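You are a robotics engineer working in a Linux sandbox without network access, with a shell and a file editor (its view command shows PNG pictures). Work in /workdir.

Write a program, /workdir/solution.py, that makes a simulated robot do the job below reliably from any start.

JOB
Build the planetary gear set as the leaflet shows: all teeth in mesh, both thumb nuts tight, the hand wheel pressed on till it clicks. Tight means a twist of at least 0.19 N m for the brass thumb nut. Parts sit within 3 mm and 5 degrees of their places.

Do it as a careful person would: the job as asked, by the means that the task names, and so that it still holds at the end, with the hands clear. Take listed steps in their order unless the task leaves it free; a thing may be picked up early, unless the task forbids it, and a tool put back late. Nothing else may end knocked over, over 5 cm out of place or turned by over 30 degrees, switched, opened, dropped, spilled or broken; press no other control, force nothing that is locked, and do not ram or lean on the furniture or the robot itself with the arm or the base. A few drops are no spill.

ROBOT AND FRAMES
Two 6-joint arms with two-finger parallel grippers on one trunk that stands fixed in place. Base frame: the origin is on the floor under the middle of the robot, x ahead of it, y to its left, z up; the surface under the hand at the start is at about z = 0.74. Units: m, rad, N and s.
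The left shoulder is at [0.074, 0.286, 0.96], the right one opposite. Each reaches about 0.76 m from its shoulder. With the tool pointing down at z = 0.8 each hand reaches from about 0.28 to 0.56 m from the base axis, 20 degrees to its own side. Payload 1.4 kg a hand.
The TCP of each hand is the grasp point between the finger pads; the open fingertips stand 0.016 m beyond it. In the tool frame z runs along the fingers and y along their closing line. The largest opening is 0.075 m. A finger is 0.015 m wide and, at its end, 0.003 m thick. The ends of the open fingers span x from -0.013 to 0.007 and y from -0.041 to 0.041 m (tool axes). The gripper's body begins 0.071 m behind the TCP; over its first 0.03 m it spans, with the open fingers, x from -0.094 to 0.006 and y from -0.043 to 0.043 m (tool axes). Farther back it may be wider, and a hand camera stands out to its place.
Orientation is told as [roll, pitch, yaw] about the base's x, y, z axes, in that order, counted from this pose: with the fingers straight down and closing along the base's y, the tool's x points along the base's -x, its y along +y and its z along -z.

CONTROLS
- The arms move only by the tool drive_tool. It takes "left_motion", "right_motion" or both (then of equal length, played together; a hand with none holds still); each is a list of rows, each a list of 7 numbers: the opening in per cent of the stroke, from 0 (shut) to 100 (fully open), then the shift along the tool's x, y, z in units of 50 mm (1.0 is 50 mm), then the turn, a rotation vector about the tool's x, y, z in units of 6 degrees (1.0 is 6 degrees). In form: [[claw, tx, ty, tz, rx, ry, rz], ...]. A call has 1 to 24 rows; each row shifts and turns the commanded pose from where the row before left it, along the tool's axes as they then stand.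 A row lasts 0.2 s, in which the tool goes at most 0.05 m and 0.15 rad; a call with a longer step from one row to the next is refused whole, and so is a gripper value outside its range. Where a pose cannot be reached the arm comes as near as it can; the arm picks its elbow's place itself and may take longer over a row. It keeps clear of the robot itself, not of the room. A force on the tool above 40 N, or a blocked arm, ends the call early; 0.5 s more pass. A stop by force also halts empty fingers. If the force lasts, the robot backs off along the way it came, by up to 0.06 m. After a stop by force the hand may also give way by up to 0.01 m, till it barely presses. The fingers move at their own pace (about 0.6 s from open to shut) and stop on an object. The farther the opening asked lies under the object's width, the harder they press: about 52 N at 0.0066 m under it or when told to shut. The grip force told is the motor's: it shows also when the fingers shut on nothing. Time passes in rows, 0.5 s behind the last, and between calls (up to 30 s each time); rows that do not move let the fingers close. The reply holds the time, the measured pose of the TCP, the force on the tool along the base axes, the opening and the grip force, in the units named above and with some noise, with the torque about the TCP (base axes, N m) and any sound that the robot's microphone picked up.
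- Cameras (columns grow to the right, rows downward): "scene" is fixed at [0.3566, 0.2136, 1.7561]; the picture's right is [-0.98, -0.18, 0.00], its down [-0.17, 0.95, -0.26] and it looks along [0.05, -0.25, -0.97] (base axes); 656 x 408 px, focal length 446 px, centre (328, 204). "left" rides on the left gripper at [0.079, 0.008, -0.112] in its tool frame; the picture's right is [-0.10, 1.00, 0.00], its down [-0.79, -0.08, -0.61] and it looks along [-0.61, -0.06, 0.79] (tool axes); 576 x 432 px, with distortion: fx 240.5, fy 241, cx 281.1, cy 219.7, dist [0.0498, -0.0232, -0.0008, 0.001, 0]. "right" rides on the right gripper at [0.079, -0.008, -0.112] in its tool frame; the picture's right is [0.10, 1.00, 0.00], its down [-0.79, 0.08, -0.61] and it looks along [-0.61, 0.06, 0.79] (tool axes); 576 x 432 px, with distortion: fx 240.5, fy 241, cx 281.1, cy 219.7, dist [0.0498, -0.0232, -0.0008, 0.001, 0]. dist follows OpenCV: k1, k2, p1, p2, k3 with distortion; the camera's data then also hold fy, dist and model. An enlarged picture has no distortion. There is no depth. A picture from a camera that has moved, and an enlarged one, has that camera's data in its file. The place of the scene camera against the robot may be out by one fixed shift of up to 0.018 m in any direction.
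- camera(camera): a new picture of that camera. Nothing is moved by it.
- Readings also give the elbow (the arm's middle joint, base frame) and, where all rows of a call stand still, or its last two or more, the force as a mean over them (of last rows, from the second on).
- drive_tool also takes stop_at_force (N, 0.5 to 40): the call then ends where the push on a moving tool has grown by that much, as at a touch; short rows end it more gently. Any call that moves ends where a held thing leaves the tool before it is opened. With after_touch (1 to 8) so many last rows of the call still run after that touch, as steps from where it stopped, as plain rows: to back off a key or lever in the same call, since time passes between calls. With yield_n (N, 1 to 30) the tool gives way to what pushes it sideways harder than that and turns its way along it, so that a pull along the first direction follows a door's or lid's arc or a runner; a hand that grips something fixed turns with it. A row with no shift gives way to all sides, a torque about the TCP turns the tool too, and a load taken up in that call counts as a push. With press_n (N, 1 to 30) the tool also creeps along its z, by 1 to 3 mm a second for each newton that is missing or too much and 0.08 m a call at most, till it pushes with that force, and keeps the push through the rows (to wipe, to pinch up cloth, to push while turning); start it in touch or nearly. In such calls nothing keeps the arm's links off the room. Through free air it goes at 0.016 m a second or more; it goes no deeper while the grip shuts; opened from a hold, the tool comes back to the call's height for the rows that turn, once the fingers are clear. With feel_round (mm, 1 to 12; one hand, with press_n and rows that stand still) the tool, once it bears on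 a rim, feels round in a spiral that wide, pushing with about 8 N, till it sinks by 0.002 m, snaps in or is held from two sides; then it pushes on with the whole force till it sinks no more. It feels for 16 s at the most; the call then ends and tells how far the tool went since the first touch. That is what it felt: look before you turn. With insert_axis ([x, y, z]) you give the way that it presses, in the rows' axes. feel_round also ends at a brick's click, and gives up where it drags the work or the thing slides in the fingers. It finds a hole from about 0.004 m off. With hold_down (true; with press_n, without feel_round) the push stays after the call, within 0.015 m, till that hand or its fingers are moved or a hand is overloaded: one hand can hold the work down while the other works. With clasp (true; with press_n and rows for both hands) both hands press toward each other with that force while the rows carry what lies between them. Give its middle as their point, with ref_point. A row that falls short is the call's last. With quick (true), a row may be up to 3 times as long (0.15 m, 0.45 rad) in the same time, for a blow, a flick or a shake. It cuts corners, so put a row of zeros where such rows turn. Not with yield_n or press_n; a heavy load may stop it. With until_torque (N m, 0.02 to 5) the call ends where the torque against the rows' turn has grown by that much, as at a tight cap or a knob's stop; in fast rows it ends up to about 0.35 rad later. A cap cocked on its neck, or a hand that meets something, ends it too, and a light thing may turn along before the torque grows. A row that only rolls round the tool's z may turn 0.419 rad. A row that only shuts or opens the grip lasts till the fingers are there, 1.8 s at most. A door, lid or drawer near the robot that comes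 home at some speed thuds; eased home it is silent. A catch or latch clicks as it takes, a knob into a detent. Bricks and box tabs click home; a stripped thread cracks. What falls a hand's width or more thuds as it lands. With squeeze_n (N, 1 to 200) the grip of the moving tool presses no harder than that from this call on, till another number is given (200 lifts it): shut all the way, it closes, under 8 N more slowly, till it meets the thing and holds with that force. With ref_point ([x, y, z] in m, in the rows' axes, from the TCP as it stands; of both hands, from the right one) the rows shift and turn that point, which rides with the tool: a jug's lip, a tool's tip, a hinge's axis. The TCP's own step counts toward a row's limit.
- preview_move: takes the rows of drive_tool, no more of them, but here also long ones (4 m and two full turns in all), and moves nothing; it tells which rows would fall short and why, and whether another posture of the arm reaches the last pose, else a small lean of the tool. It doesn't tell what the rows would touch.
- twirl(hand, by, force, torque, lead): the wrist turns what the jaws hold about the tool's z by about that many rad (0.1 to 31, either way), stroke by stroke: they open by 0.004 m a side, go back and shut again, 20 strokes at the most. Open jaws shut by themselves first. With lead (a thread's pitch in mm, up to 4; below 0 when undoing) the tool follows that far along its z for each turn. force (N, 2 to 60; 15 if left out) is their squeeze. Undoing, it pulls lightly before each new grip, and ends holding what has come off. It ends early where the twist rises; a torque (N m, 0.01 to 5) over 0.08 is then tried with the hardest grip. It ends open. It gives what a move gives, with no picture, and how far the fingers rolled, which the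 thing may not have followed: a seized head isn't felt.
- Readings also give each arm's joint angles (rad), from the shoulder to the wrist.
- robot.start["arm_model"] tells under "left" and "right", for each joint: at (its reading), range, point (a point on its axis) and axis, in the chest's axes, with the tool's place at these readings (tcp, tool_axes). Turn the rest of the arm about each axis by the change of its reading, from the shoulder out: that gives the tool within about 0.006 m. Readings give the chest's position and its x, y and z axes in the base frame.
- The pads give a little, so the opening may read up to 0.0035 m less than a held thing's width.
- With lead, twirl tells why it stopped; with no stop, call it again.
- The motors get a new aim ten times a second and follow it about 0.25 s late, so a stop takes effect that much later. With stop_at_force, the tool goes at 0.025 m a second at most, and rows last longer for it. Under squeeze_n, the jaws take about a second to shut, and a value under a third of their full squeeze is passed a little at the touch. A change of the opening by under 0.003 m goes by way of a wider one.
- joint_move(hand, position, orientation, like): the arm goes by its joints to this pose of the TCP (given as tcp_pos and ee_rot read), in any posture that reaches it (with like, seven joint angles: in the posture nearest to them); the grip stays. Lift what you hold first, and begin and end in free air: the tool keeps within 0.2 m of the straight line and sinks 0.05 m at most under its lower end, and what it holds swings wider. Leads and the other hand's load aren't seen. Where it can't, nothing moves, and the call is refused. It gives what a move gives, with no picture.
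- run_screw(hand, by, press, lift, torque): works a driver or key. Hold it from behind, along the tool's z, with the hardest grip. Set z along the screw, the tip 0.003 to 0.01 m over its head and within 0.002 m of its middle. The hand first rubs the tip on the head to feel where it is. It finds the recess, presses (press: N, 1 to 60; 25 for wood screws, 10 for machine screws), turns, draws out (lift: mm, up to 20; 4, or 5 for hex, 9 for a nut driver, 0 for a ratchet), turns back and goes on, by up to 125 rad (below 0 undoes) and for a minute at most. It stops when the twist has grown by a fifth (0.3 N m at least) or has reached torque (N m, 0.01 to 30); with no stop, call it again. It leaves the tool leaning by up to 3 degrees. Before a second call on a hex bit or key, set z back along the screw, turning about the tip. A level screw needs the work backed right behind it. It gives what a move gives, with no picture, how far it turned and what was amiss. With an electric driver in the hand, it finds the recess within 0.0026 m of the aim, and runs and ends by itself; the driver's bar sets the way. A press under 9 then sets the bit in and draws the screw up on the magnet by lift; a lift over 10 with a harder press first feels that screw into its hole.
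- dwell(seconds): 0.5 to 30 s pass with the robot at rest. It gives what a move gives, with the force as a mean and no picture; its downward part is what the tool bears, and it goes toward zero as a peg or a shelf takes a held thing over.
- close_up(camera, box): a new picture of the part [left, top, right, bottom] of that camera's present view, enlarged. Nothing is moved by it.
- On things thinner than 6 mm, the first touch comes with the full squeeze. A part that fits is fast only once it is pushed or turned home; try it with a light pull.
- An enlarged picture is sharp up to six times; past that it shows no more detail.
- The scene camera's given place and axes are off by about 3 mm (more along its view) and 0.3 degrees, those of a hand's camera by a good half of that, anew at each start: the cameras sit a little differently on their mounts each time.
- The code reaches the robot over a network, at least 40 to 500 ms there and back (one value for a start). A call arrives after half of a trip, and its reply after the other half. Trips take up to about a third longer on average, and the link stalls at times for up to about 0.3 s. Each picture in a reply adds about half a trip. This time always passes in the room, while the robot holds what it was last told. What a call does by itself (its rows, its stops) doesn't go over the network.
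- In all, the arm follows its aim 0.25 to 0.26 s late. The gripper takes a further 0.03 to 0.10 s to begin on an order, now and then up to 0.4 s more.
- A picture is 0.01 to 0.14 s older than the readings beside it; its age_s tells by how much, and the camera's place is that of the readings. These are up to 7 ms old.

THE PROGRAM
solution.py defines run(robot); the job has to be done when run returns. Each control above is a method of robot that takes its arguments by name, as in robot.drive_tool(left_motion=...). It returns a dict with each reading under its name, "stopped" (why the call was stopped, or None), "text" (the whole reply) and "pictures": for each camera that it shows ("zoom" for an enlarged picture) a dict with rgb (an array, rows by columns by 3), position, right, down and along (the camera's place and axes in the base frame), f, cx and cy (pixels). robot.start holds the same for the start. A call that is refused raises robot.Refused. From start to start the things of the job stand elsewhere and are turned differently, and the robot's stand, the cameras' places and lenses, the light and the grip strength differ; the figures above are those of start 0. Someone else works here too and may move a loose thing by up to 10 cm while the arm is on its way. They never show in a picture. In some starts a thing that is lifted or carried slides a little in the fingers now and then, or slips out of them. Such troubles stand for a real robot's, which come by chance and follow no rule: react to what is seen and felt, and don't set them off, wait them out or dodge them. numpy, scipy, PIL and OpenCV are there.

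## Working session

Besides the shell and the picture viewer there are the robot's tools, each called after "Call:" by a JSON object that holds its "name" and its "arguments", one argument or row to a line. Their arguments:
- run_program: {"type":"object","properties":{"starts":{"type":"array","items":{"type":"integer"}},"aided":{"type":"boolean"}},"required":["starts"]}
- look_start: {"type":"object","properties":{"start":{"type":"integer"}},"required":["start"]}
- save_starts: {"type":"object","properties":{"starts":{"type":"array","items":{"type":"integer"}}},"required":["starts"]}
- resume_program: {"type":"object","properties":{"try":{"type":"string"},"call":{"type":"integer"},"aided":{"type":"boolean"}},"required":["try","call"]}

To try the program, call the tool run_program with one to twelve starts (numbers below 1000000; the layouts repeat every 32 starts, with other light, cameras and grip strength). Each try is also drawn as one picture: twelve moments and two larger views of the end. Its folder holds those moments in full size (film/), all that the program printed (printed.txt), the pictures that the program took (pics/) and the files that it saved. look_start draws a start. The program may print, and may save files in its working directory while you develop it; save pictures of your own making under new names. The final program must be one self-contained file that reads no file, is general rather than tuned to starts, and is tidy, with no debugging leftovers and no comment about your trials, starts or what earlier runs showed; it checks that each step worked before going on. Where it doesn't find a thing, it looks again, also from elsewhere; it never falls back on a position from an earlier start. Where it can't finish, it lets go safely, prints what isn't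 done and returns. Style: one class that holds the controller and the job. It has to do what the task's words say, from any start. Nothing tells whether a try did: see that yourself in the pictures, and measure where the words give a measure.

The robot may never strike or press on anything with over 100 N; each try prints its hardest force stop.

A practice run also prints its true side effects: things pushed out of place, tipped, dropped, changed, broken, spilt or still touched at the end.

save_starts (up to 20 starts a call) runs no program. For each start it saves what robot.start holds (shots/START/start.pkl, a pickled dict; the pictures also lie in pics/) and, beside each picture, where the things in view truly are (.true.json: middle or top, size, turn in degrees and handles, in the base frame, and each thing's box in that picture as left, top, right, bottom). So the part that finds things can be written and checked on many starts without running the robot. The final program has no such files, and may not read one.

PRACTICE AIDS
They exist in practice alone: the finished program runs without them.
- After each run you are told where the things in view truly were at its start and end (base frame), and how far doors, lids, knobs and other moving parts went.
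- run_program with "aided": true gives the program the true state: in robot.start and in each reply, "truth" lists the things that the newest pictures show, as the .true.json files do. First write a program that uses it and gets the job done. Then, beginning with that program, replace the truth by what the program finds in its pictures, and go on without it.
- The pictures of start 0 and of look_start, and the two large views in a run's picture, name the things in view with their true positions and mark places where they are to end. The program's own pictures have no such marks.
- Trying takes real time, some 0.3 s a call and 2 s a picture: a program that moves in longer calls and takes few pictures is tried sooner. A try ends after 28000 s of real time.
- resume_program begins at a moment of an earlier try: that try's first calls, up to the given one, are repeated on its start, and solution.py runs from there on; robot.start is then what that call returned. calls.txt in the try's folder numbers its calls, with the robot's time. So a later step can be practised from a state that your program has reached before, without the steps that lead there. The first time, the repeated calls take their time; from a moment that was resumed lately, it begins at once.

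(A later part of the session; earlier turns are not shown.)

```bash
cd /workdir && sed -n 1,520p solution.py
```

```text
"""Builds the planetary gear set.

The scene camera takes stock of the parts. Each arm is calibrated by looking at the plate, and the
plate is drawn to where the arms reach it well. Every part is then measured by the hand's camera
before it is gripped, measured again in the fingers over the plate, lowered gently and checked.
A part that has been moved is sought anew; one that has fallen is picked up and set upright.
"""
import functools
import itertools
import math
from types import SimpleNamespace as Record

import cv2
import numpy as np
from scipy.optimize import least_squares

MM = 1e-3
DEG = math.pi / 180
UP = np.array([0.0, 0.0, 1.0])
TABLE = 0.74
TRANSIT = TABLE + 0.076  # hands and what they carry pass above this height
HOVER = 0.022  # the open fingers take aim from this high above a grip
MARGIN = 3 * MM  # that the fingers keep from other things, where there is room
PITCH = 1 * MM  # of the posts' thread
LIGHT_SQUEEZE, FULL_SQUEEZE = 12, 200  # N
TIGHT = 0.3  # N m as read: the 0.19 that is asked, the wrist's friction and a margin


# ---------------------------------------------------------------- poses

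def rot(x=0.0, y=0.0, z=0.0):
    """The matrix of a rotation vector."""
    return cv2.Rodrigues(np.array([x, y, z], float))[0]


def rotvec(R):
    v = np.array([R[2, 1] - R[1, 2], R[0, 2] - R[2, 0], R[1, 0] - R[0, 1]]) / 2
    sine = np.linalg.norm(v)
    return v if sine < 1e-9 else v * math.atan2(sine, (np.trace(R[:3, :3]) - 1) / 2) / sine


def pose(p=(0, 0, 0), R=None):
    T = np.eye(4)
    T[:3, 3] = p
    if R is not None:
        T[:3, :3] = R
    return T


def twist(x):
    return pose(x[:3], rot(*x[3:]))


def spin(angle, p=(0, 0, 0)):
    return pose(p, rot(z=angle))


def inv(T):
    return pose(-T[:3, :3].T @ T[:3, 3], T[:3, :3].T)


def apply(T, P):
    return np.asarray(P, float) @ T[:3, :3].T + T[:3, 3]


def raised(T, dz):
    return pose(dz * UP) @ T


def heading(T):
    return math.atan2(T[1, 0], T[0, 0])


def lean(T):
    return math.acos(np.clip(T[2, 2], -1, 1))


def level(T, z=None):
    """The pose set upright, at its own height or at the given one."""
    return spin(heading(T), [*T[:2, 3], T[2, 3] if z is None else z])


def wrap(angle, period=2 * math.pi):
    return (angle + period / 2) % period - period / 2


def gap(A, B):
    """The horizontal distance of two poses."""
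    return float(np.linalg.norm(A[:2, 3] - B[:2, 3]))


def turn_between(A, B):
    return float(np.linalg.norm(rotvec(A[:3, :3].T @ B[:3, :3])))


def camera_pose(picture):
    u, _, vt = np.linalg.svd(np.array([picture[k] for k in ("right", "down", "along")]).T)
    return pose(picture["position"], u @ vt)


# ---------------------------------------------------------------- arms

SHOULDER, UPPER_ARM, FOREARM, WRIST_LINK = 0.02, 0.264, 0.2523, 0.074
WRIST = np.array([-0.044, 0, -0.1663])  # in the tool frame
DOWN = np.diag([-1.0, 1, -1])
JOINT_LOW = np.array([-2.0, -1.0, 0.2, -1.15, -1.3, -1.92])
JOINT_HIGH = np.array([2.0, 1.95, 2.65, 1.7, 1.3, 1.92])
JOINT_STOPS = np.array([[-2.5, -1.5, 0.12, -1.28, -1.5, -2.04], [2.5, 2.04, 2.8, 1.76, 1.5, 2.04]])
STIFFNESS = np.array([80, 80, 80, 10, 10, 10])  # of the joints, N m/rad
# Expected sizes of an arm's errors: its base, joint zeros, sag by reach and the camera's mount.
ARM_ERRORS = np.r_[[12 * MM] * 2, 3 * MM, [0.1 * DEG] * 2, DEG, [2 * DEG] * 6, [0.02] * 3,
                   [1.5 * MM] * 3, [0.2 * DEG] * 3]


def tool_pose(p, yaw=0.0, pitch=0.0, roll=0.0):
    return pose(p, rot(z=yaw) @ rot(y=pitch) @ rot(x=roll) @ DOWN)


def forward(base, q):
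    """The tool's pose for the joint angles: swing, shoulder, elbow, wrist, side tilt and roll."""
    swing, shoulder, elbow, wrist, side, roll = q
    pitch = shoulder + elbow + wrist - math.pi
    r = SHOULDER + UPPER_ARM * math.sin(shoulder) + FOREARM * math.sin(shoulder + elbow)
    z = UPPER_ARM * math.cos(shoulder) + FOREARM * math.cos(shoulder + elbow)
    centre = rot(z=swing) @ [r - WRIST_LINK * math.sin(pitch), 0, z - WRIST_LINK * math.cos(pitch)]
    R = rot(z=swing) @ rot(y=pitch) @ rot(x=side) @ rot(z=roll) @ DOWN
    return pose(base + centre - R @ WRIST, R)


def inverse(base, T):
    """The joint angles for a pose of the tool; out of reach, those of the stretched arm."""
    x, y, z = apply(T, WRIST) - base
    swing = math.atan2(y, x)
    M = rot(z=-swing) @ T[:3, :3] @ DOWN
    pitch = math.atan2(M[0, 2], M[2, 2])
    r, z = math.hypot(x, y) - SHOULDER + WRIST_LINK * math.sin(pitch), z + WRIST_LINK * math.cos(pitch)
    cosine = (r * r + z * z - UPPER_ARM ** 2 - FOREARM ** 2) / (2 * UPPER_ARM * FOREARM)
    elbow = math.acos(max(-1, min(1, cosine)))
    shoulder = math.atan2(r, z) - math.atan2(FOREARM * math.sin(elbow), UPPER_ARM + FOREARM * math.cos(elbow))
    return np.array([swing, shoulder, elbow, pitch + math.pi - shoulder - elbow,
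                     -math.asin(max(-1, min(1, M[1, 2]))), math.atan2(M[1, 0], M[1, 1])])


def joint_errors(errors, q):
    """How far the joints truly stand from their readings."""
    hand = 0.13 * math.sin(q[1] + q[2] + q[3])
    fore = hand + FOREARM * math.sin(q[1] + q[2])
    return errors[6:12] + np.r_[0, errors[12:15] * [fore + UPPER_ARM * math.sin(q[1]), fore, hand], 0, 0]


def true_pose(base, errors, q):
    return twist(errors[:6]) @ forward(base, q + joint_errors(errors, q))


def joints_for(arm, T):
    """The readings at which the arm's tool truly stands at T."""
    q = true = inverse(arm.base, inv(twist(arm.errors[:6])) @ T)
    for _ in range(2):
        q = true - joint_errors(arm.errors, q)
    return q


def command_for(arm, T, push):
    """The command under which the tool stands at T and bears down with a force, and not sideways."""
    q = joints_for(arm, T)
    if push:
        drops = np.array([forward(arm.base, q - e)[2, 3] - forward(arm.base, q)[2, 3] for e in np.eye(6) * 1e-4])
        q = q + push * drops / 1e-4 / STIFFNESS
    return forward(arm.base, np.clip(q, *JOINT_STOPS))


def reaches(arm, T):
    """Whether the arm reaches a pose. The elbow keeps some bend in reserve, unless the hand leans out to the full."""
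    q = joints_for(arm, T)
    return bool((q > JOINT_LOW).all() and (q < JOINT_HIGH).all() and (q[2] > 0.33 or lean(T) < 125 * DEG))


def radius(arm, T):
    return float(np.linalg.norm(T[:2, 3] - arm.base[:2]))


def to_cylinder(arm, T):
    """A tool pose as bearing, radius and height round the shoulder, with yaw, pitch and roll."""
    bearing = math.atan2(*(T[:2, 3] - arm.base[:2])[::-1])
    M = rot(z=-bearing) @ T[:3, :3] @ DOWN
    return np.array([bearing, radius(arm, T), T[2, 3], heading(M), -math.asin(M[2, 0]), math.atan2(M[2, 1], M[2, 2])])


def from_cylinder(arm, c):
    return tool_pose([*(arm.base[:2] + polar(c[1], c[0])[0]), c[2]], c[0] + c[3], c[4], c[5])


# Sections of a finger in the tool frame: z, from x, to x, thickness (mm).
FINGER = np.array([(16, -5, 7, 3), (-12, -29, 7, 8), (-35, -54, 7, 17), (-52, -90, 7, 25), (-100, -94, 7, 25)])
FINGER_TIP = np.array([7 * MM, 0, 16 * MM])
STROKE = 0.075


@functools.lru_cache
def finger_points(width):
    """Points on both fingers at this opening, in the tool frame."""
    points = []
    for z in np.r_[16:-36:-3, -40:-101:-12]:
        x0, x1, thick = (np.interp(-z, -FINGER[:, 0], FINGER[:, k]) for k in (1, 2, 3))
        points += itertools.product(np.linspace(x0, x1, int((x1 - x0) / 5) + 2),
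                                    np.linspace(0, thick, int(thick / 5) + 2) + width / MM / 2, [z])
    points = np.array(points) * MM
    return np.vstack([points, points * [1, -1, 1]])


def body_points(mount):
    """Points on the hand's camera, its stalk, the gripper's body and the wrist, in the tool frame."""
    cube = np.array(list(itertools.product(np.linspace(-1, 1, 5), repeat=3)))
    return np.vstack([apply(mount, cube * 0.016 - [0, 0, 0.01]), np.linspace(mount[:3, 3], WRIST, 24),
                      cube * [0.05, 0.043, 0.015] - [0.044, 0, 0.086], WRIST + cube * 0.05])


# ---------------------------------------------------------------- shapes (given in mm)

def polar(r, a):
    return np.c_[r * np.cos(a), r * np.sin(a)]


def toothed(n, flank):
    """The outline of n teeth, each flank given as (radius, half width) from root to tip."""
    steps = np.arange(0, len(flank) - 0.9, 0.5)
    r, w = (np.interp(steps, range(len(flank)), column) for column in zip(*flank))
    a = np.arcsin(w / r)
    r, a = np.r_[r, r[::-1], r[0]], np.r_[-a, a[::-1], math.pi / n]
    return polar(np.tile(r, n), (a + 2 * math.pi / n * np.arange(n)[:, None]).ravel())


def fluted(n, outer, depth):
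    a = np.arange(8 * n) * math.pi / 4 / n
    return polar(outer - depth * (1 - np.cos(n * a)) / 2, a)


def rounded(discs, n=240):
    """The convex outline round discs (x, y, radius), in n even steps."""
    a = np.arange(360) * DEG
    reach = [x * np.cos(a) + y * np.sin(a) + r for x, y, r in discs]
    x, y, r = np.array(discs, float)[np.argmax(reach, 0)].T
    P = np.c_[x, y] + polar(r, a)
    P = np.vstack([P, P[:1]])
    s = np.r_[0, np.cumsum(np.linalg.norm(np.diff(P, axis=0), axis=1))]
    return np.array([np.interp(np.arange(n) * s[-1] / n, s, column) for column in P.T]).T


def prism(outline, z0, z1, edges, at=(0, 0), hole=None, weight=1.0):
    """An upright solid; outline and hole are radii or polygons round its axis.

    edges names what pictures show of it: top rim, bottom rim, sides, the hole's rim and lower rim.
    """
    def loop(o):
        if np.isscalar(o):
            o = polar(o, np.linspace(0, 2 * math.pi, int(np.clip(6 * o, 24, 160)), endpoint=False))
        radii = np.interp(np.linspace(-math.pi, math.pi, 1441), np.arctan2(o[:, 1], o[:, 0]),
                          np.linalg.norm(o, axis=1), period=2 * math.pi)
        return o * MM, radii * MM

    s = Record(z0=z0 * MM, z1=z1 * MM, at=np.array(at) * MM, edges=edges, weight=weight,
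               round=np.isscalar(outline), hole=None)
    s.outline, s.outer = loop(outline)
    s.radius = s.outer.max()
    if hole is not None:
        s.hole, s.inner = loop(hole)
    return s


def loops(s, z):
    """The outline of a solid, and that of its hole, at a height."""
    return [np.c_[o + s.at, np.full(len(o), z)] for o in (s.outline, s.hole) if o is not None]


def corners(solids, T):
    return apply(T, np.vstack([loops(s, z)[0][::4] for s in solids for z in (s.z0, s.z1)]))


def inside(s, P, grow=0.0):
    """Which points lie in the solid, grown by a margin."""
    x, y = P[..., 0] - s.at[0], P[..., 1] - s.at[1]
    r, k = np.hypot(x, y), np.rint((np.arctan2(y, x) / math.pi + 1) * 720).astype(int)
    hit = (r < s.outer[k] + grow) & (P[..., 2] > s.z0 - grow) & (P[..., 2] < s.z1 + grow)
    return hit if s.hole is None else hit & (r > s.inner[k] - grow)


def blocked(solids, P, eye, grow=-0.12 * MM):
    """Which of the lines from the points P to the eye pass through the solids."""
    D = eye - P
    dz = np.where(np.abs(D[:, 2]) < 1e-7, 1e-7, D[:, 2])
    a = (D[:, :2] ** 2).sum(1) + 1e-12
    result = np.zeros(len(P), bool)
    for s in solids:
        Q = P[:, :2] - s.at
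        b = (Q * D[:, :2]).sum(1)
        half = np.sqrt(np.maximum(b * b - a * ((Q * Q).sum(1) - (s.radius + grow) ** 2), 0))
        low, high = (s.z0 - grow - P[:, 2]) / dz, (s.z1 + grow - P[:, 2]) / dz
        t0 = np.maximum(np.maximum(np.minimum(low, high), (-b - half) / a), 0)
        t1 = np.minimum(np.minimum(np.maximum(low, high), (-b + half) / a), 1)
        i = np.flatnonzero((t1 > t0) & ~result)
        t = t0[i, None] + (t1 - t0)[i, None] * np.linspace(0.002, 0.998, 16)
        result[i] = inside(s, P[i, None] + t[..., None] * D[i, None], grow).any(1)
    return result


def contour(solids, eye):
    """Points, tangents and weights along the edges that the solids may show to the eye."""
    out = []
    for s in solids:
        for key, loop, z in (("t", s.outline, s.z1), ("b", s.outline, s.z0),
                             ("h", s.hole, s.z1), ("l", s.hole, s.z0)):
            if key in s.edges:
                t = np.roll(loop, -1, 0) - np.roll(loop, 1, 0)
                t /= np.linalg.norm(t, axis=1)[:, None]
                out.append(np.c_[loop + s.at, np.full(len(t), z), t, np.tile([0, s.weight], (len(t), 1))])
        if "s" in s.edges:
            d = eye[:2] - s.at
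            side = math.acos(min(1, s.radius / np.linalg.norm(d)))
            z = np.linspace(s.z0, s.z1, round((s.z1 - s.z0) / MM) + 2)[1:-1]
            for xy in s.at + polar(s.radius, math.atan2(d[1], d[0]) + np.array([side, -side])):
                out.append(np.c_[np.tile(xy, (len(z), 1)), z, np.tile([0, 0, 1, s.weight], (len(z), 1))])
    out = np.vstack(out)
    return out[:, :3], out[:, 3:6], out[:, 6]


# ---------------------------------------------------------------- the kit

def kind(name, solids, colour, period, handles, seats=(), entry=0, outline=None, proud=0,
         rests=(0,), steady=20, belts=()):
    """A kind of part; lengths in mm, angles in degrees.

    period: the turn after which it looks the same (0 for a round part)
    handles: (x, y, heading, height of the finger tips, width) for each way to grip it
    seats: (x, y, z) of its places on the plate; entry: how far above them it meets other parts
    outline: the solid whose outline is sought from above
    proud: how far above its place it rests till it is screwed or pressed home
    rests: the leans at which it can lie; steady: the lean from which it falls safely upright
    belts: (height, width) of the places where it can be gripped across its axis when it lies
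    """
    return Record(name=name, solids=solids, colour=colour, period=period * DEG, entry=entry * MM, proud=proud * MM,
                  handles=[(spin(a * DEG, [x * MM, y * MM, z * MM]), w * MM) for x, y, a, z, w in handles],
                  seats=[pose(np.array(s) * MM) for s in seats], outline=outline or solids[0],
                  height=max(s.z1 for s in solids), radius=solids[0].radius,
                  rests=rests, steady=steady, belts=[(z * MM, w * MM) for z, w in belts])


PINS = [(x, y) for x in (-25.46, 25.46) for y in (-25.46, 25.46)]
POSTS = [(-86, 0), (86, 0)]
TEETH = [prism(toothed(12, [(14.4, 2.4), (17, 2.27), (18.7, 1.72), (20.4, 0.7)]), 1.5, 10, "b"),
         prism(toothed(12, [(14.4, 1.2), (17, 1.06), (18.7, 0.85), (20.3, 0.4)]), 0, 12.5, "t")]
SLAB = rounded([(x, y, 14) for x in (-89.8, 89.8) for y in (-61.7, 61.7)])

PLATE = kind("plate", [prism(SLAB, 0, 11.1, "t", weight=2), prism(SLAB, 0, 1, "b", weight=0.4),
                       prism(3.9, 12, 21.9, "tbs")]
             + [prism(3.9, 12, 32.9, "tbs", at) for at in PINS]
             + [prism(2.9, 12, 60, "bs", at, weight=0.5) for at in POSTS],
             "solid", 180, [(x, y, a, z, 7.8) for a in range(0, 360, 20)
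                           for x, y, z in [(0, 0, 14)] + [(*at, 20) for at in PINS]])
SUN = kind("sun gear", TEETH + [prism(7.45, 12, 38.7, "tbs"), prism(4.4, 38.7, 47.6, "tbs")], "yellow", 30,
           [(0, 0, a, 22, 15) for a in (0, 15)], [(0, 0, 12)], 10, prism(17.5, 0, 12.5, ""),
           rests=(0, 113), steady=42, belts=[(6, 40.8), (27, 15), (33, 15)])
PLANET = kind("planet gear", TEETH + [prism(8.95, 12, 24, "tbsh", hole=4.17)], "green", 30,
              [(0, 0, a, 15, 18) for a in (0, 15)], [(*at, 12) for at in PINS], 21, prism(17.5, 0, 12.5, ""),
              rests=(0, 90, 132, 180), steady=53, belts=[(6, 40.8), (22, 18)])
RING = kind("ring gear",
            [prism(65, 0, 21.5, "tbsh", hole=57.3),
             prism(60, 0.3, 10, "l", hole=toothed(36, [(51.7, 4.0), (54, 3.0), (57.2, 1.4)]), weight=0.5),
             prism(60, 0, 11.9, "h", hole=toothed(36, [(51.6, 4.06), (54, 3.5), (57.2, 3.1)]), weight=0.5)],
            "warm", 10, [(0, y, 0, 14.5, 7.7) for y in (-61.2, 61.2)], [(0, 0, 12)], 13,
            prism(65, 0, 22, "", hole=54))
SLEEVE = kind("spacer sleeve", [prism(7.85, 0, 27.7, "tbsh", hole=4.12)], "black", 0,
              [(0, 0, 0, 15, 16)], [(*at, 12) for at in POSTS], 49, prism(7.85, 8, 20, ""),
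              rests=(0, 90), belts=[(14, 15.7)])
BRIDGE = kind("bridge", [prism(rounded([(86, 0, 10.6), (-86, 0, 10.6), (0, 0, 16.6)]), 0, 8.1, "tbh", hole=7.9)],
              "blue", 180, [(x, 0, 0, 1.5, 33.6 - abs(x) / 8) for x in (0, -25, 25)], [(0, 0, 40)], 21)
HOOK = kind("bridge", BRIDGE.solids, "blue", 180, [(0, 0, a, 3, 0) for a in range(0, 360, 15)])  # by its hole
NUT = kind("thumb nut", [prism(fluted(18, 12.8, 0.75), 4.9, 14, "tbh", hole=3.75),
                         prism(6.9, 0, 4.85, "bsl", hole=3.75)], "brass", 20,
           [(0, 0, 0, 4, 26)], [(*at, 48) for at in POSTS], 13, prism(12.5, 6, 14, ""), 6,
           rests=(0, 90, 180), steady=22, belts=[(9.5, 25.6)])
WHEEL = kind("hand wheel", [prism(fluted(14, 21.1, 1.8), 0, 16, "tb"), prism(5.3, 0, 1, "b", weight=2)],
             "red", 360 / 14, [(0, 0, 0, 4, 42)], [(0, 0, 50.3)], 9, prism(20, 0, 16, ""), 5,
             rests=(0, 90, 180), steady=50, belts=[(8, 42.2)])
NUT_OPENING = 0.042
STEP = math.tau / 46  # of a stroke round a nut
LEAFLET_ORDER = [SUN, PLANET, RING, SLEEVE, BRIDGE, NUT, WHEEL]
TILTS = (-30, -20, 0, 10, 20, 30, 40, 45, 50, 53, 56)  # degrees by which the fingers may lean
TURNING_TILTS = (-35, -28, -20, -10, 0, 10, 20, 30, 40, 45, 50)


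def plate_with(parts):
    """The plate and the parts on it as one kind. What may turn or shift in its place only hides the rest."""
    solids = list(PLATE.solids)
    for part in parts:
        turn = rot(z=heading(part.pose))[:2, :2].T / MM
        x, y, z = part.pose[:3, 3] / MM
        for s in part.kind.solids:
            firm = part.kind is BRIDGE or (s.round and part.kind is not RING)
            solids.append(prism(s.outline @ turn, z + s.z0 / MM, z + s.z1 / MM, s.edges if firm else "", (x, y),
                                None if s.hole is None else s.hole @ turn))
    return Record(**{**vars(PLATE), "solids": solids})


def resting(k, T, floor=TABLE):
    """The pose raised or lowered till the part's lowest point is at this height."""
    return raised(T, floor - corners(k.solids, T)[:, 2].min())


def outlook(k, grip, tilt):
    """How much is left to do when a part that is held so is let go with the fingers at this tilt."""
    angle = lean(tool_pose([0, 0, 0], pitch=-tilt * DEG) @ grip) / DEG
    angle = min(angle, 180 - angle) if k is SLEEVE else angle
    return angle / 8 if angle < k.steady else min(15 + rest / 4 + ((angle - rest) / 5) ** 2 for rest in k.rests)


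def turns(k):
    """The turns that leave a part of this kind as it looks."""
    step = k.period or 15 * DEG
    return [spin(a) for a in np.arange(0, 2 * math.pi - step / 2, step)]


def overhangs(part, T, width):
    """Whether a part's widest solid is in the way of fingers that come down to T and close to a width."""
    P = apply(T, finger_points(width)) + np.arange(0, 0.04, 0.004)[:, None, None] * UP
    return bool(inside(part.kind.solids[0], apply(inv(part.pose), P), 3.5 * MM).any())


def opening_for(width, margin=MARGIN):
    return width + 0.006 + 2 * margin


def grasp(handle, tilt):
    """The tool's pose for a handle, leaning about the fingers' closing line."""
    T = tool_pose([0, 0, 0], pitch=-tilt)
    ahead = np.interp(tilt / DEG, [-30, 0, 45, 50, 56], [-8, -7, 0.5, 1, 0])
    higher = 12 * math.sin(max(0, -tilt)) + np.interp(tilt / DEG, [52, 56], [0, 3.5])
    tip = np.array([ahead, 0, higher]) * MM
    return handle @ pose(tip - apply(T, FINGER_TIP)) @ T


# ---------------------------------------------------------------- pictures

MAT_COLOUR = np.log([146, 176, 193]).astype(np.float32)


def pixel(view, P):
    """Where points of the base frame lie in a view."""
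    X = apply(inv(view.pose), P)
    return X[..., :2] / np.maximum(X[..., 2:], 1e-3) * view.f + view.centre


def sample(image, uv, border=cv2.BORDER_REPLICATE):
    uv = np.clip(uv, -1e4, 1e4).astype(np.float32)
    return cv2.remap(image, uv[..., 0], uv[..., 1], cv2.INTER_LINEAR, borderMode=border)


def make_view(picture, T, cast):
    """A picture taken from the pose T, freed of its camera's colour cast."""
    rgb = picture["rgb"].astype(np.float32)
    return Record(pose=T, f=picture["f"], centre=np.array([picture["cx"], picture["cy"]]) - 0.5,
                  size=np.array(rgb.shape[1::-1]), clear=np.ones(rgb.shape[:2], np.float32), masks={},
                  tone=cv2.GaussianBlur(np.sqrt(rgb + 8) * 14, (0, 0), 0.7),
                  log=np.log(cv2.GaussianBlur(rgb, (0, 0), 0.7) + 6) - cast)


def colour_cast(view):
    """How the mat, which is the commonest light blue on the table, differs from its usual colour."""
    x, y = np.meshgrid(np.arange(0.32, 0.64, 0.003), np.arange(-0.3, 0.45, 0.003))
    uv = pixel(view, np.dstack([x, y, np.full_like(x, TABLE)]))
    colours = sample(view.log, uv)[sample(view.clear, uv, cv2.BORDER_CONSTANT) > 0.5]
    r, g, b = colours.T
    colours = colours[(b - r > 0.03) & (b - r < 0.65) & (b - g < 0.3) & (b - g > -0.05)]
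    if len(colours) < 200:
        raise RuntimeError("the mat is not in view")
    return np.median(colours[colours[:, 1] >= np.median(colours[:, 1])], axis=0) - MAT_COLOUR


def darkness(view):
    """How much darker each pixel is than the ground round it, in patches as narrow as a sleeve."""
    side = int(0.032 * view.f * max(0.5, -view.pose[2, 2]) / (view.pose[2, 3] - TABLE))
    light = cv2.GaussianBlur(view.log[..., 1], (0, 0), 0.5 + side / 80)
    return cv2.morphologyEx(light, cv2.MORPH_BLACKHAT, np.ones((side | 1,) * 2, np.uint8))


def colour_mask(view, colour):
    """From -1 to 1: how surely each pixel has this colour; 0 where the fingers hide it."""
    if colour not in view.masks:
        r, g, b = cv2.split(view.log)
        light = g - MAT_COLOUR[1]
        warm = np.minimum(np.maximum(r, g - 0.15) - b - 0.22, 0.25 - (g - r))
        terms = {"green": lambda: (g - r - 0.35, 2 * (g - b - 0.04)),
                 "blue": lambda: (b - r - 0.62, 2 * (b - g - 0.26)),
                 "warm": lambda: (warm,),
                 "yellow": lambda: (warm, 0.68 - (r - g)),
                 "brass": lambda: (np.maximum(warm, np.minimum(0.15 - (b - r), 2 * (light - 0.1))), 0.68 - (r - g)),
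                 "red": lambda: (warm, r - g - 0.55),
                 "dark": lambda: (np.maximum(np.minimum(2 * (0.29 - (b - r)), -0.6 - light), -1.1 - light),
                                  2 * (0.42 - np.abs(b - r - 0.12)), 0.33 - (g - r)),
                 "black": lambda: (0.15 * colour_mask(view, "dark"), darkness(view) - 0.35),
                 "solid": lambda: (-0.15 * colour_mask(view, "mat"),),
                 "mat": lambda: (2 * (b - r - 0.165), 2 * (g - r - 0.07), 0.66 - (b - r), b - g + 0.06, light + 1.5)}
        view.masks[colour] = np.clip(np.minimum.reduce(terms[colour]()) / 0.15, -1, 1) * view.clear
    return view.masks[colour]


def silhouette(view, solids, T, shrink):
    """The solids' shadow in a view that is shrunk by a whole factor."""
    image = np.zeros(view.size[::-1] // shrink, np.uint8)
    for s in solids:
        ends = pixel(view, apply(T, [[*s.at, s.z0], [*s.at, s.z1]]))
        for z in np.linspace(s.z0, s.z1, 2 + min(30, int(np.linalg.norm(ends[1] - ends[0]) / shrink / 1.5))):
            uv = [np.clip(pixel(view, apply(T, o)), -1e4, 1e4) for o in loops(s, z)]
            cv2.fillPoly(image, [np.int32(((o + 0.5) / shrink - 0.5) * 16) for o in uv], 1, shift=4)
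    return image


def search(view, k, poses, reach, sigma):
    """The poses, best first, each moved across the view by up to reach till its shadow matches the part's colour.

    Their distance is the likeliest one for a place whose errors are sigma.
```

```bash
cd /workdir && sed -n 520,1000p solution.py
```

```text
    Their distance is the likeliest one for a place whose errors are sigma.
    """
    eye = view.pose[:3, 3]
    scale = view.f / np.linalg.norm(poses[0][:3, 3] - eye)
    shrink = max(1, int(0.45 * MM * scale))
    w, h = view.size // shrink
    mask = cv2.resize(colour_mask(view, k.colour)[:h * shrink, :w * shrink], (w, h), interpolation=cv2.INTER_AREA)
    pad, rim = int(reach * scale / shrink) + 1, 2 * int(0.08 * k.radius * scale / shrink) + 3
    mask = cv2.copyMakeBorder(mask, pad, pad, pad, pad, cv2.BORDER_CONSTANT, value=0)
    found = [(-math.inf, poses[0])]
    for T in poses:
        shadow = silhouette(view, k.solids, T, shrink)
        wider = cv2.dilate(shadow, np.ones((rim, rim), np.uint8))
        x, y, w, h = cv2.boundingRect(wider)
        if w:
            template = (np.float32(2) * shadow - wider)[y:y + h, x:x + w]
            scores = cv2.matchTemplate(mask[y:y + h + 2 * pad, x:x + w + 2 * pad], template, cv2.TM_CCORR)
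            _, score, _, peak = cv2.minMaxLoc(scores)
            uv = pixel(view, T[:3, 3]) + (np.array(peak) - pad) * shrink
            ray = view.pose[:3, :3] @ np.r_[(uv - view.centre) / view.f, 1]
            weighted = ray / np.square(sigma[:3])
            found.append((score, pose(eye + ray * (weighted @ (T[:3, 3] - eye)) / (weighted @ ray), T[:3, :3])))
    return [T for _, T in sorted(found, key=lambda f: -f[0])]


def measure(view, solids, T, reach, mask=None, others=()):
    """Finds the solids' edges in a view, within reach of where the pose T puts them.

    With a mask, only the outer outline is sought, as the border of that mask.
    others are the things that may hide the edges.
    """
    eye = apply(inv(T), view.pose[:3, 3])
    P, tangent, weight = contour(solids, eye)
    uv = pixel(view, apply(T, P))
    keep = (uv > 3).all(1) & (uv < view.size - 4).all(1) & (sample(view.clear, uv[None])[0] > 0.99)
    keep &= ~blocked(solids, P, eye)
    for other in others:
        into = inv(other.pose) @ T
        keep &= ~blocked(other.kind.solids, apply(into, P), apply(into, eye), 0.5 * MM)
    normal = np.cross(tangent, eye - P)
    normal /= np.linalg.norm(normal, axis=1)[:, None] + 1e-12
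    if mask is not None:
        left, right = (blocked(solids, eye + 2 * (P + side * 0.4 * MM * normal - eye), eye, 0) for side in (1, -1))
        keep &= left != right
        normal[left] *= -1
    if not keep.any():
        return None
    P, uv, normal, weight = P[keep], uv[keep], normal[keep], weight[keep]
    along = pixel(view, apply(T, P + 1e-4 * tangent[keep])) - uv
    across = along[:, ::-1] * [-1, 1] / (np.linalg.norm(along, axis=1)[:, None] + 1e-12)
    outward = ((pixel(view, apply(T, P + 1e-4 * normal)) - uv) * across).sum(1)
    across *= np.sign(outward)[:, None]
    scale = np.abs(outward) / 1e-4 + 1e-9
    span = max(2.0, reach * np.median(scale))
    s = np.arange(-round(2 * span) - 3, round(2 * span) + 4) / 2
    lines = uv[:, None] + s[:, None] * across[:, None]
    if mask is None:
        profile = sum(sample(view.tone, lines + k * across[:, None, ::-1] * [1, -1]) for k in (-1, 0, 1)) / 3
        slope = (np.linalg.norm(profile[:, 2:] - profile[:, :-2], axis=2) - 1.2) / 6
    else:
        profile = sample(mask, lines)
        slope = (profile[:, :-2] - profile[:, 2:]) * (np.abs(profile[:, :-2] + profile[:, 2:]) < 1.6) * 3
    s, rows = s[2:-2], np.arange(len(P))
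    before, here, after = slope[:, :-2], slope[:, 1:-1], slope[:, 2:]
    peaks = np.sqrt(np.maximum(here, 0)) * (here >= before) * (here > after) * np.exp(-(s / span) ** 2)
    k = peaks.argmax(1)
    a, b, c = before[rows, k], here[rows, k], after[rows, k]
    offset = s[k] + np.clip((a - c) / np.minimum(a - 2 * b + c, -1e-6), -1, 1) / 4
    return Record(P=P, uv=uv, normal=normal, miss=offset / scale, scale=scale, weight=weight,
                  found=np.clip(b, 0, 1) * (peaks[rows, k] > 0))


def fit(view, k, guess, sigma, others=(), start=None, coarse=(3, 2, 1), fine=(0.7, 0.5, 0.4)):
    """The pose of a part that best matches the view and a guess whose errors are sigma (mm, degrees).

    The outline of its colour is matched within the coarse reaches, then all its edges within the
    fine ones (mm). The result tells what share of the edges was found in place, and how many.
    """
    axes = np.kron(np.eye(2), guess[:3, :3])
    stiffness = axes.T @ np.diag(1 / (np.array(sigma) * np.repeat([MM, DEG], 3)) ** 2) @ axes
    T = guess if start is None else start
    for reach, mask in [(r, colour_mask(view, k.colour)) for r in coarse] + [(r, None) for r in fine]:
        m = measure(view, k.solids, T, reach * MM, mask, others)
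        if m is None:
            good, weight = np.zeros(1), np.ones(1)
            continue
        J = np.c_[m.normal, np.cross(m.P, m.normal)]
        noise = np.hypot(0.1 * MM, 0.35 / m.scale)
        back = inv(T) @ guess
        back = np.r_[back[:3, 3], rotvec(back)]
        x = np.zeros(6)
        for _ in range(5):
            error = (m.miss - J @ x) / np.maximum(0.6 * reach * MM, 2 * noise)
            w = m.weight * m.found / (1 + error ** 2) ** 2 / noise ** 2 / 8
            x = np.linalg.solve(J.T @ (J * w[:, None]) + stiffness, J.T @ (w * m.miss) + stiffness @ back)
        T = T @ twist(x)
        good, weight = (np.abs(m.miss - J @ x) < 2.2 * noise) & (m.found > 0.1), m.weight
    return Record(kind=k, pose=T, share=float(good @ weight / weight.sum()), count=int(good.sum()), shown=len(good))


def merit(seen):
    return seen.share * math.sqrt(seen.count)


def find(view, thing, sigma, reach, others=()):
    """Fits a thing that may lie as far as reach from its pose, and be turned a little."""
    k, start = thing.kind, thing.pose
    angles = np.arange(-4, 4) * min(k.period / 8, 3.75 * DEG) if k.period else [0]
    for span in (reach, 4 * MM):
        start = search(view, k, [pose(start[:3, 3], thing.pose[:3, :3]) @ spin(a) for a in angles], span, sigma)[0]
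    guess = pose(thing.pose[:3, 3], start[:3, :3])
    ways = [(guess, start, (3, 2, 1), ())] if k.radius < 0.05 else \
        [(guess, start, (8, 5, 3, 2, 1), wide) for wide in ((), (4, 3, 2, 1.2))]
    ways += [(thing.pose, thing.pose, (), wide) for wide in ((1.2,), (3, 2, 1.2))]
    fits = [fit(view, k, guess, sigma, others, start, coarse, wide + (0.7, 0.5, 0.4))
            for guess, start, coarse, wide in ways]
    return max(fits, key=lambda seen: merit(seen) / (1 + (gap(seen.pose, thing.pose) / MM / sigma[0] / 4) ** 2))


def credibility(view, seen, others):
    """The share of a fitted part's body that stands free of the other things, and has its colour where it shows."""
    k = seen.kind
    P = np.random.default_rng(0).uniform([-k.radius, -k.radius, 0], [k.radius, k.radius, k.height], (1000, 3))
    P = apply(seen.pose, P[np.any([inside(s, P, -0.8 * MM) for s in k.solids], 0)])
    coloured, free = sample(colour_mask(view, k.colour), pixel(view, P)[None])[0] >= 0, True
    for other in others:
        Q, eye = apply(inv(other.pose), P), apply(inv(other.pose), view.pose[:3, 3])
        coloured |= blocked(other.kind.solids, Q, eye)
        free &= ~np.any([inside(s, Q, -MM) for s in other.kind.solids], 0)
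    return float(np.mean(coloured & free))


def find_fallen(view, part, reach, others, last):
    """Fits a part that may lie any way up, on the table or on the other things. Ties go to its last known pose."""
    def likelihood(seen):
        lift = (resting(k, seen.pose, floor) - seen.pose)[2, 3] / MM
        return merit(seen) * (1 + 0.08 * last[:2, 2] @ seen.pose[:2, 2]) / (1 + (lift / slack / 4) ** 2)

    k, middle = part.kind, pose(part.kind.height / 2 * UP)
    upright = level(part.pose @ middle)
    spiral = np.c_[polar(k.radius * np.linspace(0, 1, 60), np.arange(60)), np.zeros(60)]
    below = lookup(heights(others, TABLE), apply(upright, spiral))
    floor, slack = np.percentile(below, 60), 1.5 if below.max() < TABLE + MM else 6
    leans = [a * DEG for a in range(15, 180, 15) if a <= max(k.rests) + 30]
    tips = [(0, 0)] + [(math.pi, 0)] * (180 in k.rests)
    tips += [tip for a in leans for tip in polar(a, np.arange(16) * math.pi / 8)]
    poses = [resting(k, upright @ pose(R=rot(*tip)) @ inv(middle), floor) for tip in tips]
    sigma = (8, 8, slack, 6, 6, 6)
    starts = search(view, k, poses, reach, sigma)
    starts = starts[:14] + [T for T in starts[14:] if math.sin(lean(T)) < 0.01] + [last]
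    fits = [find(view, Record(kind=k, pose=T), sigma, 4 * MM, others) for T in starts]
    for seen in fits:
        seen.share *= min(1, credibility(view, seen, others) / 0.93) ** 2
    return max(fits, key=likelihood)


# ---------------------------------------------------------------- maps of the table

CELL = 1.5 * MM
MAP_ORIGIN = np.array([0.05, -0.66])
MAP_SHAPE = 880, 540
MAP_POINTS = np.dstack(np.meshgrid(*(np.arange(n) for n in MAP_SHAPE[::-1]))) * CELL + MAP_ORIGIN
STAND = np.where((MAP_POINTS[..., 0] < 0.168) & (np.abs(MAP_POINTS[..., 1]) < 0.44), 0.885, 0)  # bears the arms


def cell(P):
    return (np.asarray(P)[..., :2] - MAP_ORIGIN) / CELL


def lookup(image, P):
    column, row = np.moveaxis(np.clip(np.rint(cell(P)).astype(int), 0, np.array(MAP_SHAPE[::-1]) - 1), -1, 0)
    return image[row, column]


def disc(r):
    n = 2 * round(r / CELL) + 1
    return cv2.getStructuringElement(cv2.MORPH_ELLIPSE, (n, n))


def draw(image, polygons, value=1):
    cv2.fillPoly(image, [np.int32(cell(P) * 16) for P in polygons], value, shift=4)
    return image


def footprints(things):
    """The map of what the things cover."""
    image = np.zeros(MAP_SHAPE, np.uint8)
    for t in things:
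        draw(image, [apply(t.pose, loops(t.kind.solids[0], 0)[0])])
    return image


def heights(things, floor):
    """The map of how high the things stand."""
    image = np.full(MAP_SHAPE, floor, np.float32)
    tops = [[apply(t.pose, o) for o in loops(s, s.z1)] for t in things for s in t.kind.solids]
    for top in sorted(tops, key=lambda top: top[0][:, 2].max()):
        draw(image, top, float(top[0][:, 2].max()))
    return image


def distances(covered):
    """The map of the distance to what is covered."""
    return cv2.distanceTransform(np.uint8(covered == 0), cv2.DIST_L2, 5) * CELL


def clearance(space, k, T):
    """The least room that a part at T has on a map of distances."""
    P = corners(k.solids[:1], T)
    return lookup(space, np.vstack([P, (P + P.mean(0)) / 2, P.mean(0)])).min()


def overhead(views, colour, z):
    """The map of where the views show a colour, taking it to lie at the height z."""
    total = 0
    for view in views:
        lens = np.array([[view.f, 0, view.centre[0]], [0, view.f, view.centre[1]], [0, 0, 1]])
        plane = np.array([[CELL, 0, MAP_ORIGIN[0]], [0, CELL, MAP_ORIGIN[1]], [0, 0, z], [0, 0, 1]])
        total = total + cv2.warpPerspective(colour_mask(view, colour), lens @ inv(view.pose)[:3] @ plane,
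                                            MAP_SHAPE[::-1], flags=cv2.INTER_LINEAR | cv2.WARP_INVERSE_MAP)
    return np.uint8(total > 0)


def spot(views, k, ground):
    """Where patches of this kind's colour and shape lie amid the ground, with a score for each."""
    colour = "dark" if k is SLEEVE else k.colour
    mask = overhead(views, colour, TABLE + k.outline.z0) & overhead(views, colour, TABLE + k.outline.z1)
    if k is SLEEVE:
        _, labels, boxes, _ = cv2.connectedComponentsWithStats(mask)
        mask *= (boxes[:, 2:4].max(1) * CELL < 0.08)[labels]
    shrink = 1 if k.outline.round else 4
    mask, ground = (cv2.resize(np.float32(m), None, fx=1 / shrink, fy=1 / shrink, interpolation=cv2.INTER_AREA)
                    for m in (mask, ground))
    step = CELL * shrink
    half = int((k.radius + 0.016) / step)
    best, angles = np.zeros_like(mask), np.zeros_like(mask)
    for angle in [0.0] if k.outline.round else np.arange(0, math.pi, 3 * DEG):
        outline = [np.int32((apply(spin(angle), o)[:, :2] / step + half) * 16) for o in loops(k.outline, 0)]
        shape = cv2.fillPoly(np.zeros((2 * half + 1,) * 2, np.float32), outline, 1, shift=4)
        rim = cv2.dilate(shape, disc(0.012 / shrink)) - cv2.dilate(shape, disc(0.003 / shrink))
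        score = cv2.filter2D(mask, -1, shape / shape.sum() - rim / rim.sum())
        score *= np.clip(cv2.filter2D(ground, -1, rim / rim.sum()) / 0.45, 0, 1)
        angles[score > best] = angle
        best = np.maximum(best, score)
    found = []
    while len(found) < 8 and best.max() > 0.45:
        _, score, _, peak = cv2.minMaxLoc(best)
        near = cv2.circle(np.zeros(best.shape, np.uint8), peak, int(1.7 * k.radius / step), 1, -1) > 0
        middle = np.argwhere(near & (best > score - 0.03)).mean(0)[::-1]
        place = MAP_ORIGIN + ((middle + 0.5) * shrink - 0.5) * CELL
        found.append(Record(kind=k, score=score, pose=spin(angles[peak[::-1]], [*place, TABLE])))
        best[near] = 0
    return found


def newcomers(k, before, now):
    """The patches of a small part's colour that a map shows and an earlier one does not, scored by their size."""
    fresh = cv2.morphologyEx(np.uint8(now > cv2.dilate(before, disc(0.002))), cv2.MORPH_OPEN, disc(0.003))
    _, _, boxes, middles = cv2.connectedComponentsWithStats(fresh)
    sizes = boxes[:, 4] * CELL ** 2 / (2 * k.radius * k.height)
    return [Record(kind=k, pose=pose([*(MAP_ORIGIN + middle * CELL), TABLE]), score=min(1, 1.5 * size, 4 / size))
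            for size, middle in zip(sizes[1:], middles[1:])]

# ---------------------------------------------------------------- the job

class GearSetBuilder:
    """Drives both arms and builds the gear set. A step that fails raises RuntimeError and is tried anew."""

    def __init__(self, robot):
        self.robot = robot
        self.state = dict(robot.start)
        self.arms = [self.new_arm("left", 1), self.new_arm("right", -1)]
        self.scene = Record(picture=robot.start["pictures"]["scene"], lift=0.0, cast=None)
        self.plate = None
        self.loose = []  # parts that lie about
        self.fitted = []  # parts on the plate, with their poses on it
        self.fallen = []  # where parts have fallen or gone awry
        self.doubted = []  # finds that did not stand a closer look
        self.trial = None  # kind, arm and tilt of the grip in use
        self.failed = []  # the grips with which a step has failed
        self.patches = {}  # for each kind, the map of where its colour shows
        self.room = None  # map of the distance to the edge of the usable table
        self.walls = np.zeros(MAP_SHAPE, np.uint8)  # map of what stands tall
        self.margin = MARGIN  # for the next grip
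        self.troubles = self.clicks = 0
        self.calibrated = self.upset = False

    def new_arm(self, name, side):
        picture, reading = self.robot.start["pictures"][name], self.reading(name)
        mount = inv(reading) @ camera_pose(picture)
        return Record(name=name, side=side, base=np.array([0.06, 0.3 * side, 0.96]), command=reading,
                      opening=self.state[name + "_gripper_width"], errors=np.zeros(len(ARM_ERRORS)),
                      picture=picture, mount=mount, body=body_points(mount), cast=None, load=None,
                      parked=False, adrift=False)

    # ------------------------------------------------------------ moving

    def call(self, tool, **arguments):
        reply = getattr(self.robot, tool)(**arguments)
        self.state.update(reply)
        heard = reply["text"].partition("heard:")[2]
        self.clicks += "snap" in heard or "click" in heard
        return reply

    def reading(self, name):
        roll, pitch, yaw = self.state[name + "_ee_rot"]
        return tool_pose(self.state[name + "_tcp_pos"], yaw, pitch, roll)

    def width(self, arm):
        return self.state[arm.name + "_gripper_width"]

    def where(self, arm, reading=None):
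        """Where the tool truly is."""
        reading = self.reading(arm.name) if reading is None else reading
        return true_pose(arm.base, arm.errors, inverse(arm.base, reading))

    def lead(self, arm):
        """How far the command lies ahead of the soft arm."""
        return arm.command[:3, 3] - self.reading(arm.name)[:3, 3]

    def drive(self, arm, path, lead=(0, 0, 0), pace=0.04, rest=0, push=0, **options):
        """Takes the tool through true poses, commanded ahead by lead or bearing down with push."""
        rows = []
        for T in path:
            goal = pose(lead) @ command_for(arm, T, push)
            R = arm.command[:3, :3]
            shift, turn = goal[:3, 3] - arm.command[:3, 3], rotvec(R.T @ goal[:3, :3])
            n = max(1, math.ceil(max(np.linalg.norm(shift) / pace, np.linalg.norm(turn) / 0.145)))
            rows += [np.r_[(R @ rot(*turn * i / n)).T @ shift / 0.05, turn / (6 * DEG)] / n for i in range(n)]
            arm.command = goal
        claw = float(np.clip(100 * arm.opening / STROKE, 0, 100))
        rows = [[claw, *map(float, row)] for row in rows + [np.zeros(6)] * rest]
        arm.parked = False
        for i in range(0, len(rows), 24):
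            reply = self.call("drive_tool", **{arm.name + "_motion": rows[i:i + 24]}, **options)
            if reply["stopped"]:
                break
            arm.adrift |= "out of reach" in reply["text"]
        if reply["stopped"]:
            arm.command, arm.adrift = self.reading(arm.name), True
            if "left the tool" in reply["stopped"]:
                self.lose_load(arm)
        return reply

    def note_fall(self, k, T):
        """Remembers where a part has gone astray, and how the table looked before."""
        others = [p.pose for p in self.loose if p.kind is k]
        self.fallen = [f for f in self.fallen if f.kind is not k or gap(f.pose, T) > 0.03]
        self.fallen.append(Record(kind=k, pose=T, others=others, before=self.patches[k.name], tries=0))

    def lose_load(self, arm):
        for part in self.held(arm):
            self.note_fall(part.kind, part.pose)
        arm.load = None
        raise RuntimeError(f"the {arm.name} hand has lost its hold")

    def resync(self, arm):
        """After a stop the robot's command is known only roughly; a move by the joints sets it anew."""
        state, name = self.state, arm.name
        arm.command, arm.adrift = self.reading(name), False
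        self.call("joint_move", hand=name, position=list(state[name + "_tcp_pos"]),
                  orientation=list(state[name + "_ee_rot"]), like=list(state[name + "_joint angles"]))

    def set_jaws(self, arm, opening, squeeze=FULL_SQUEEZE):
        arm.opening = opening
        self.drive(arm, [], rest=2, squeeze_n=squeeze)

    def lowest(self, arm, T):
        """The height of the lowest point of the hand and its load."""
        load = [corners(arm.load.kind.solids, arm.load.pose)] if arm.load else []
        return apply(T, np.vstack([finger_points(STROKE), arm.body, *load]))[:, 2].min()

    def aloft(self, arm, T, height=TRANSIT):
        """The pose raised clear of all parts and the stand, and drawn in as the reach and the leaflet need."""
        T = raised(T, max(0, height - self.lowest(arm, T)))
        hand = np.vstack([arm.body, finger_points(STROKE)])
        while radius(arm, T) > 0.4 and (joints_for(arm, T)[2] < 0.3 or lookup(self.walls, apply(T, hand)).any()):
            T = from_cylinder(arm, to_cylinder(arm, T) - [0, 0.004, 0, 0, 0, 0])
        P = apply(T, hand)
        return raised(T, max(0, (lookup(STAND, P - [0.008, 0, 0]) + 0.012 - P[:, 2]).max()))

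    def travel(self, arm, T, rest=2):
        """Goes up, round the shoulder and down to T, with the other arm out of the way."""
        if not any(other.parked for other in self.arms if other is not arm):
            self.park(*[other for other in self.arms if other is not arm])
        self.swing(arm, T, rest)

    def swing(self, arm, T, rest):
        start = self.where(arm, arm.command)
        a, b = to_cylinder(arm, start), to_cylinder(arm, T)
        length = math.hypot((b - a)[0] * max(a[1], b[1]), *(b - a)[1:3])
        n = 1 + int(max(length / 0.036, turn_between(start, T) / 0.13, abs(b - a)[3] / 0.13))
        path = [self.aloft(arm, from_cylinder(arm, a + (b - a) * t)) for t in np.linspace(0, 1, n + 1)]
        if arm.adrift:
            self.drive(arm, path[:1], rest=1)
            self.resync(arm)
        reply = self.drive(arm, path + [T], rest=rest)
        if reply["stopped"] or np.linalg.norm(self.where(arm)[:3, 3] - T[:3, 3]) > 0.025:
            raise RuntimeError(f"the {arm.name} arm fell short ({reply['stopped']})")

    def park(self, *arms):
        """Swings arms aside, and out of the scene camera's view if that looks in from their side."""
        for arm in arms:
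            if not arm.parked:
                bearing = 105 if self.scene.picture["position"][1] * arm.side > 0.4 else 75
                self.swing(arm, from_cylinder(arm, [arm.side * bearing * DEG, 0.3, 0.95, 0, 0, 0]), 0)
                arm.parked = True

    def settle(self, arm, T, slack=1):
        """Brings the tool exactly to T through free air, making up for the joints' friction."""
        for _ in range(3):
            here = self.where(arm)
            low = here[2, 3] - T[2, 3]
            if max(gap(here, T) / (0.6 * MM), abs(low) / (1.2 * MM), turn_between(here, T) / (0.8 * DEG)) < slack:
                return
            sideways = low > -1.2 * MM and (low < 0 or min(low, gap(here, T)) > 3 * MM)
            self.drive(arm, [raised(T, low) if sideways else T], self.lead(arm), pace=0.008)

    def descend(self, arm, T, heights):
        """Comes down to these heights (mm) above T, correcting the way at each. Returns the lead that it takes."""
        lead = self.lead(arm) * [1, 1, 0] - MM * UP
        for height in heights:
            self.drive(arm, [raised(T, height * MM)], lead, pace=0.003)
            lead = self.lead(arm)
        return lead

    def come_down(self, arm, T):
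        """Takes the open fingers from their hover to T: first sideways, then straight down."""
        self.settle(arm, raised(T, HOVER), slack=4)
        self.descend(arm, T, (12, 4))
        self.settle(arm, T, slack=1.5)

    def relax(self, arm):
        """Takes back the command to where the tool is, so that it will not spring when it lets go."""
        self.drive(arm, [self.where(arm)], pace=0.01)

    # ------------------------------------------------------------ looking

    def close_up(self, name, picture, T, points, margin):
        """An enlarged picture of the points, from a camera that stands at T."""
        X = apply(inv(T), points)
        depth = np.maximum(X[:, 2:], 0.03)
        u = X[:, :2] / depth
        u = u * (1 + picture.get("dist", [0])[0] * np.minimum((u * u).sum(1, keepdims=True), 0.6))
        size = np.array(picture["rgb"].shape[1::-1])
        low, high = (np.clip((u + side * margin / depth) * picture["f"] + [picture["cx"], picture["cy"]], 0, size)
                     for side in (-1, 1))
        low, high = low.min(0), high.max(0)
        extent = size * np.clip(((high - low) / size).max(), 1 / 6, 1)
        corner = np.clip((low + high - extent) / 2, 0, size - extent)
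        box = [int(v) for v in (*corner, *(corner + extent))]
        return self.call("close_up", camera=name, box=box)["pictures"]["zoom"]

    def scene_view(self, points, margin=0.0):
        scene = self.scene
        T = raised(camera_pose(scene.picture), scene.lift)
        picture = self.close_up("scene", scene.picture, T, points, margin)
        return make_view(picture, raised(camera_pose(picture), scene.lift), 0 if scene.cast is None else scene.cast)

    def hand_view(self, arm, points, margin):
        """A calibrated view of the points from the arm's camera."""
        mount = arm.mount @ twist(arm.errors[15:])
        picture = self.close_up(arm.name, arm.picture, self.where(arm) @ mount, points, margin)
        reading = camera_pose(picture) @ inv(arm.mount)
        tool = self.where(arm, reading)
        view = make_view(picture, tool @ mount, 0 if arm.cast is None else arm.cast)
        view.q, view.tool = inverse(arm.base, reading), tool
        half = self.width(arm) / MM / 2
        for side in (1, -1):
            sections = [[(x, side * (half + y), z) for x in (x0 - 2, x1 + 1.5) for y in (-1.2, thick + 2)]
                        for z, x0, x1, thick in FINGER + [1.5, 0, 0, 0]]
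            for pair in zip(sections, sections[1:]):
                uv = np.clip(pixel(view, apply(tool, np.vstack(pair) * MM)), -2e4, 2e4)
                cv2.fillConvexPoly(view.clear, cv2.convexHull(np.int32(uv)), 0)
        return view

    def tune_camera(self, arm):
        """Notes the mount and the colour cast of a hand's camera when it first looks at the table."""
        if arm.cast is None:
            picture = self.call("camera", camera=arm.name)["pictures"][arm.name]
            arm.mount = inv(self.reading(arm.name)) @ camera_pose(picture)
```

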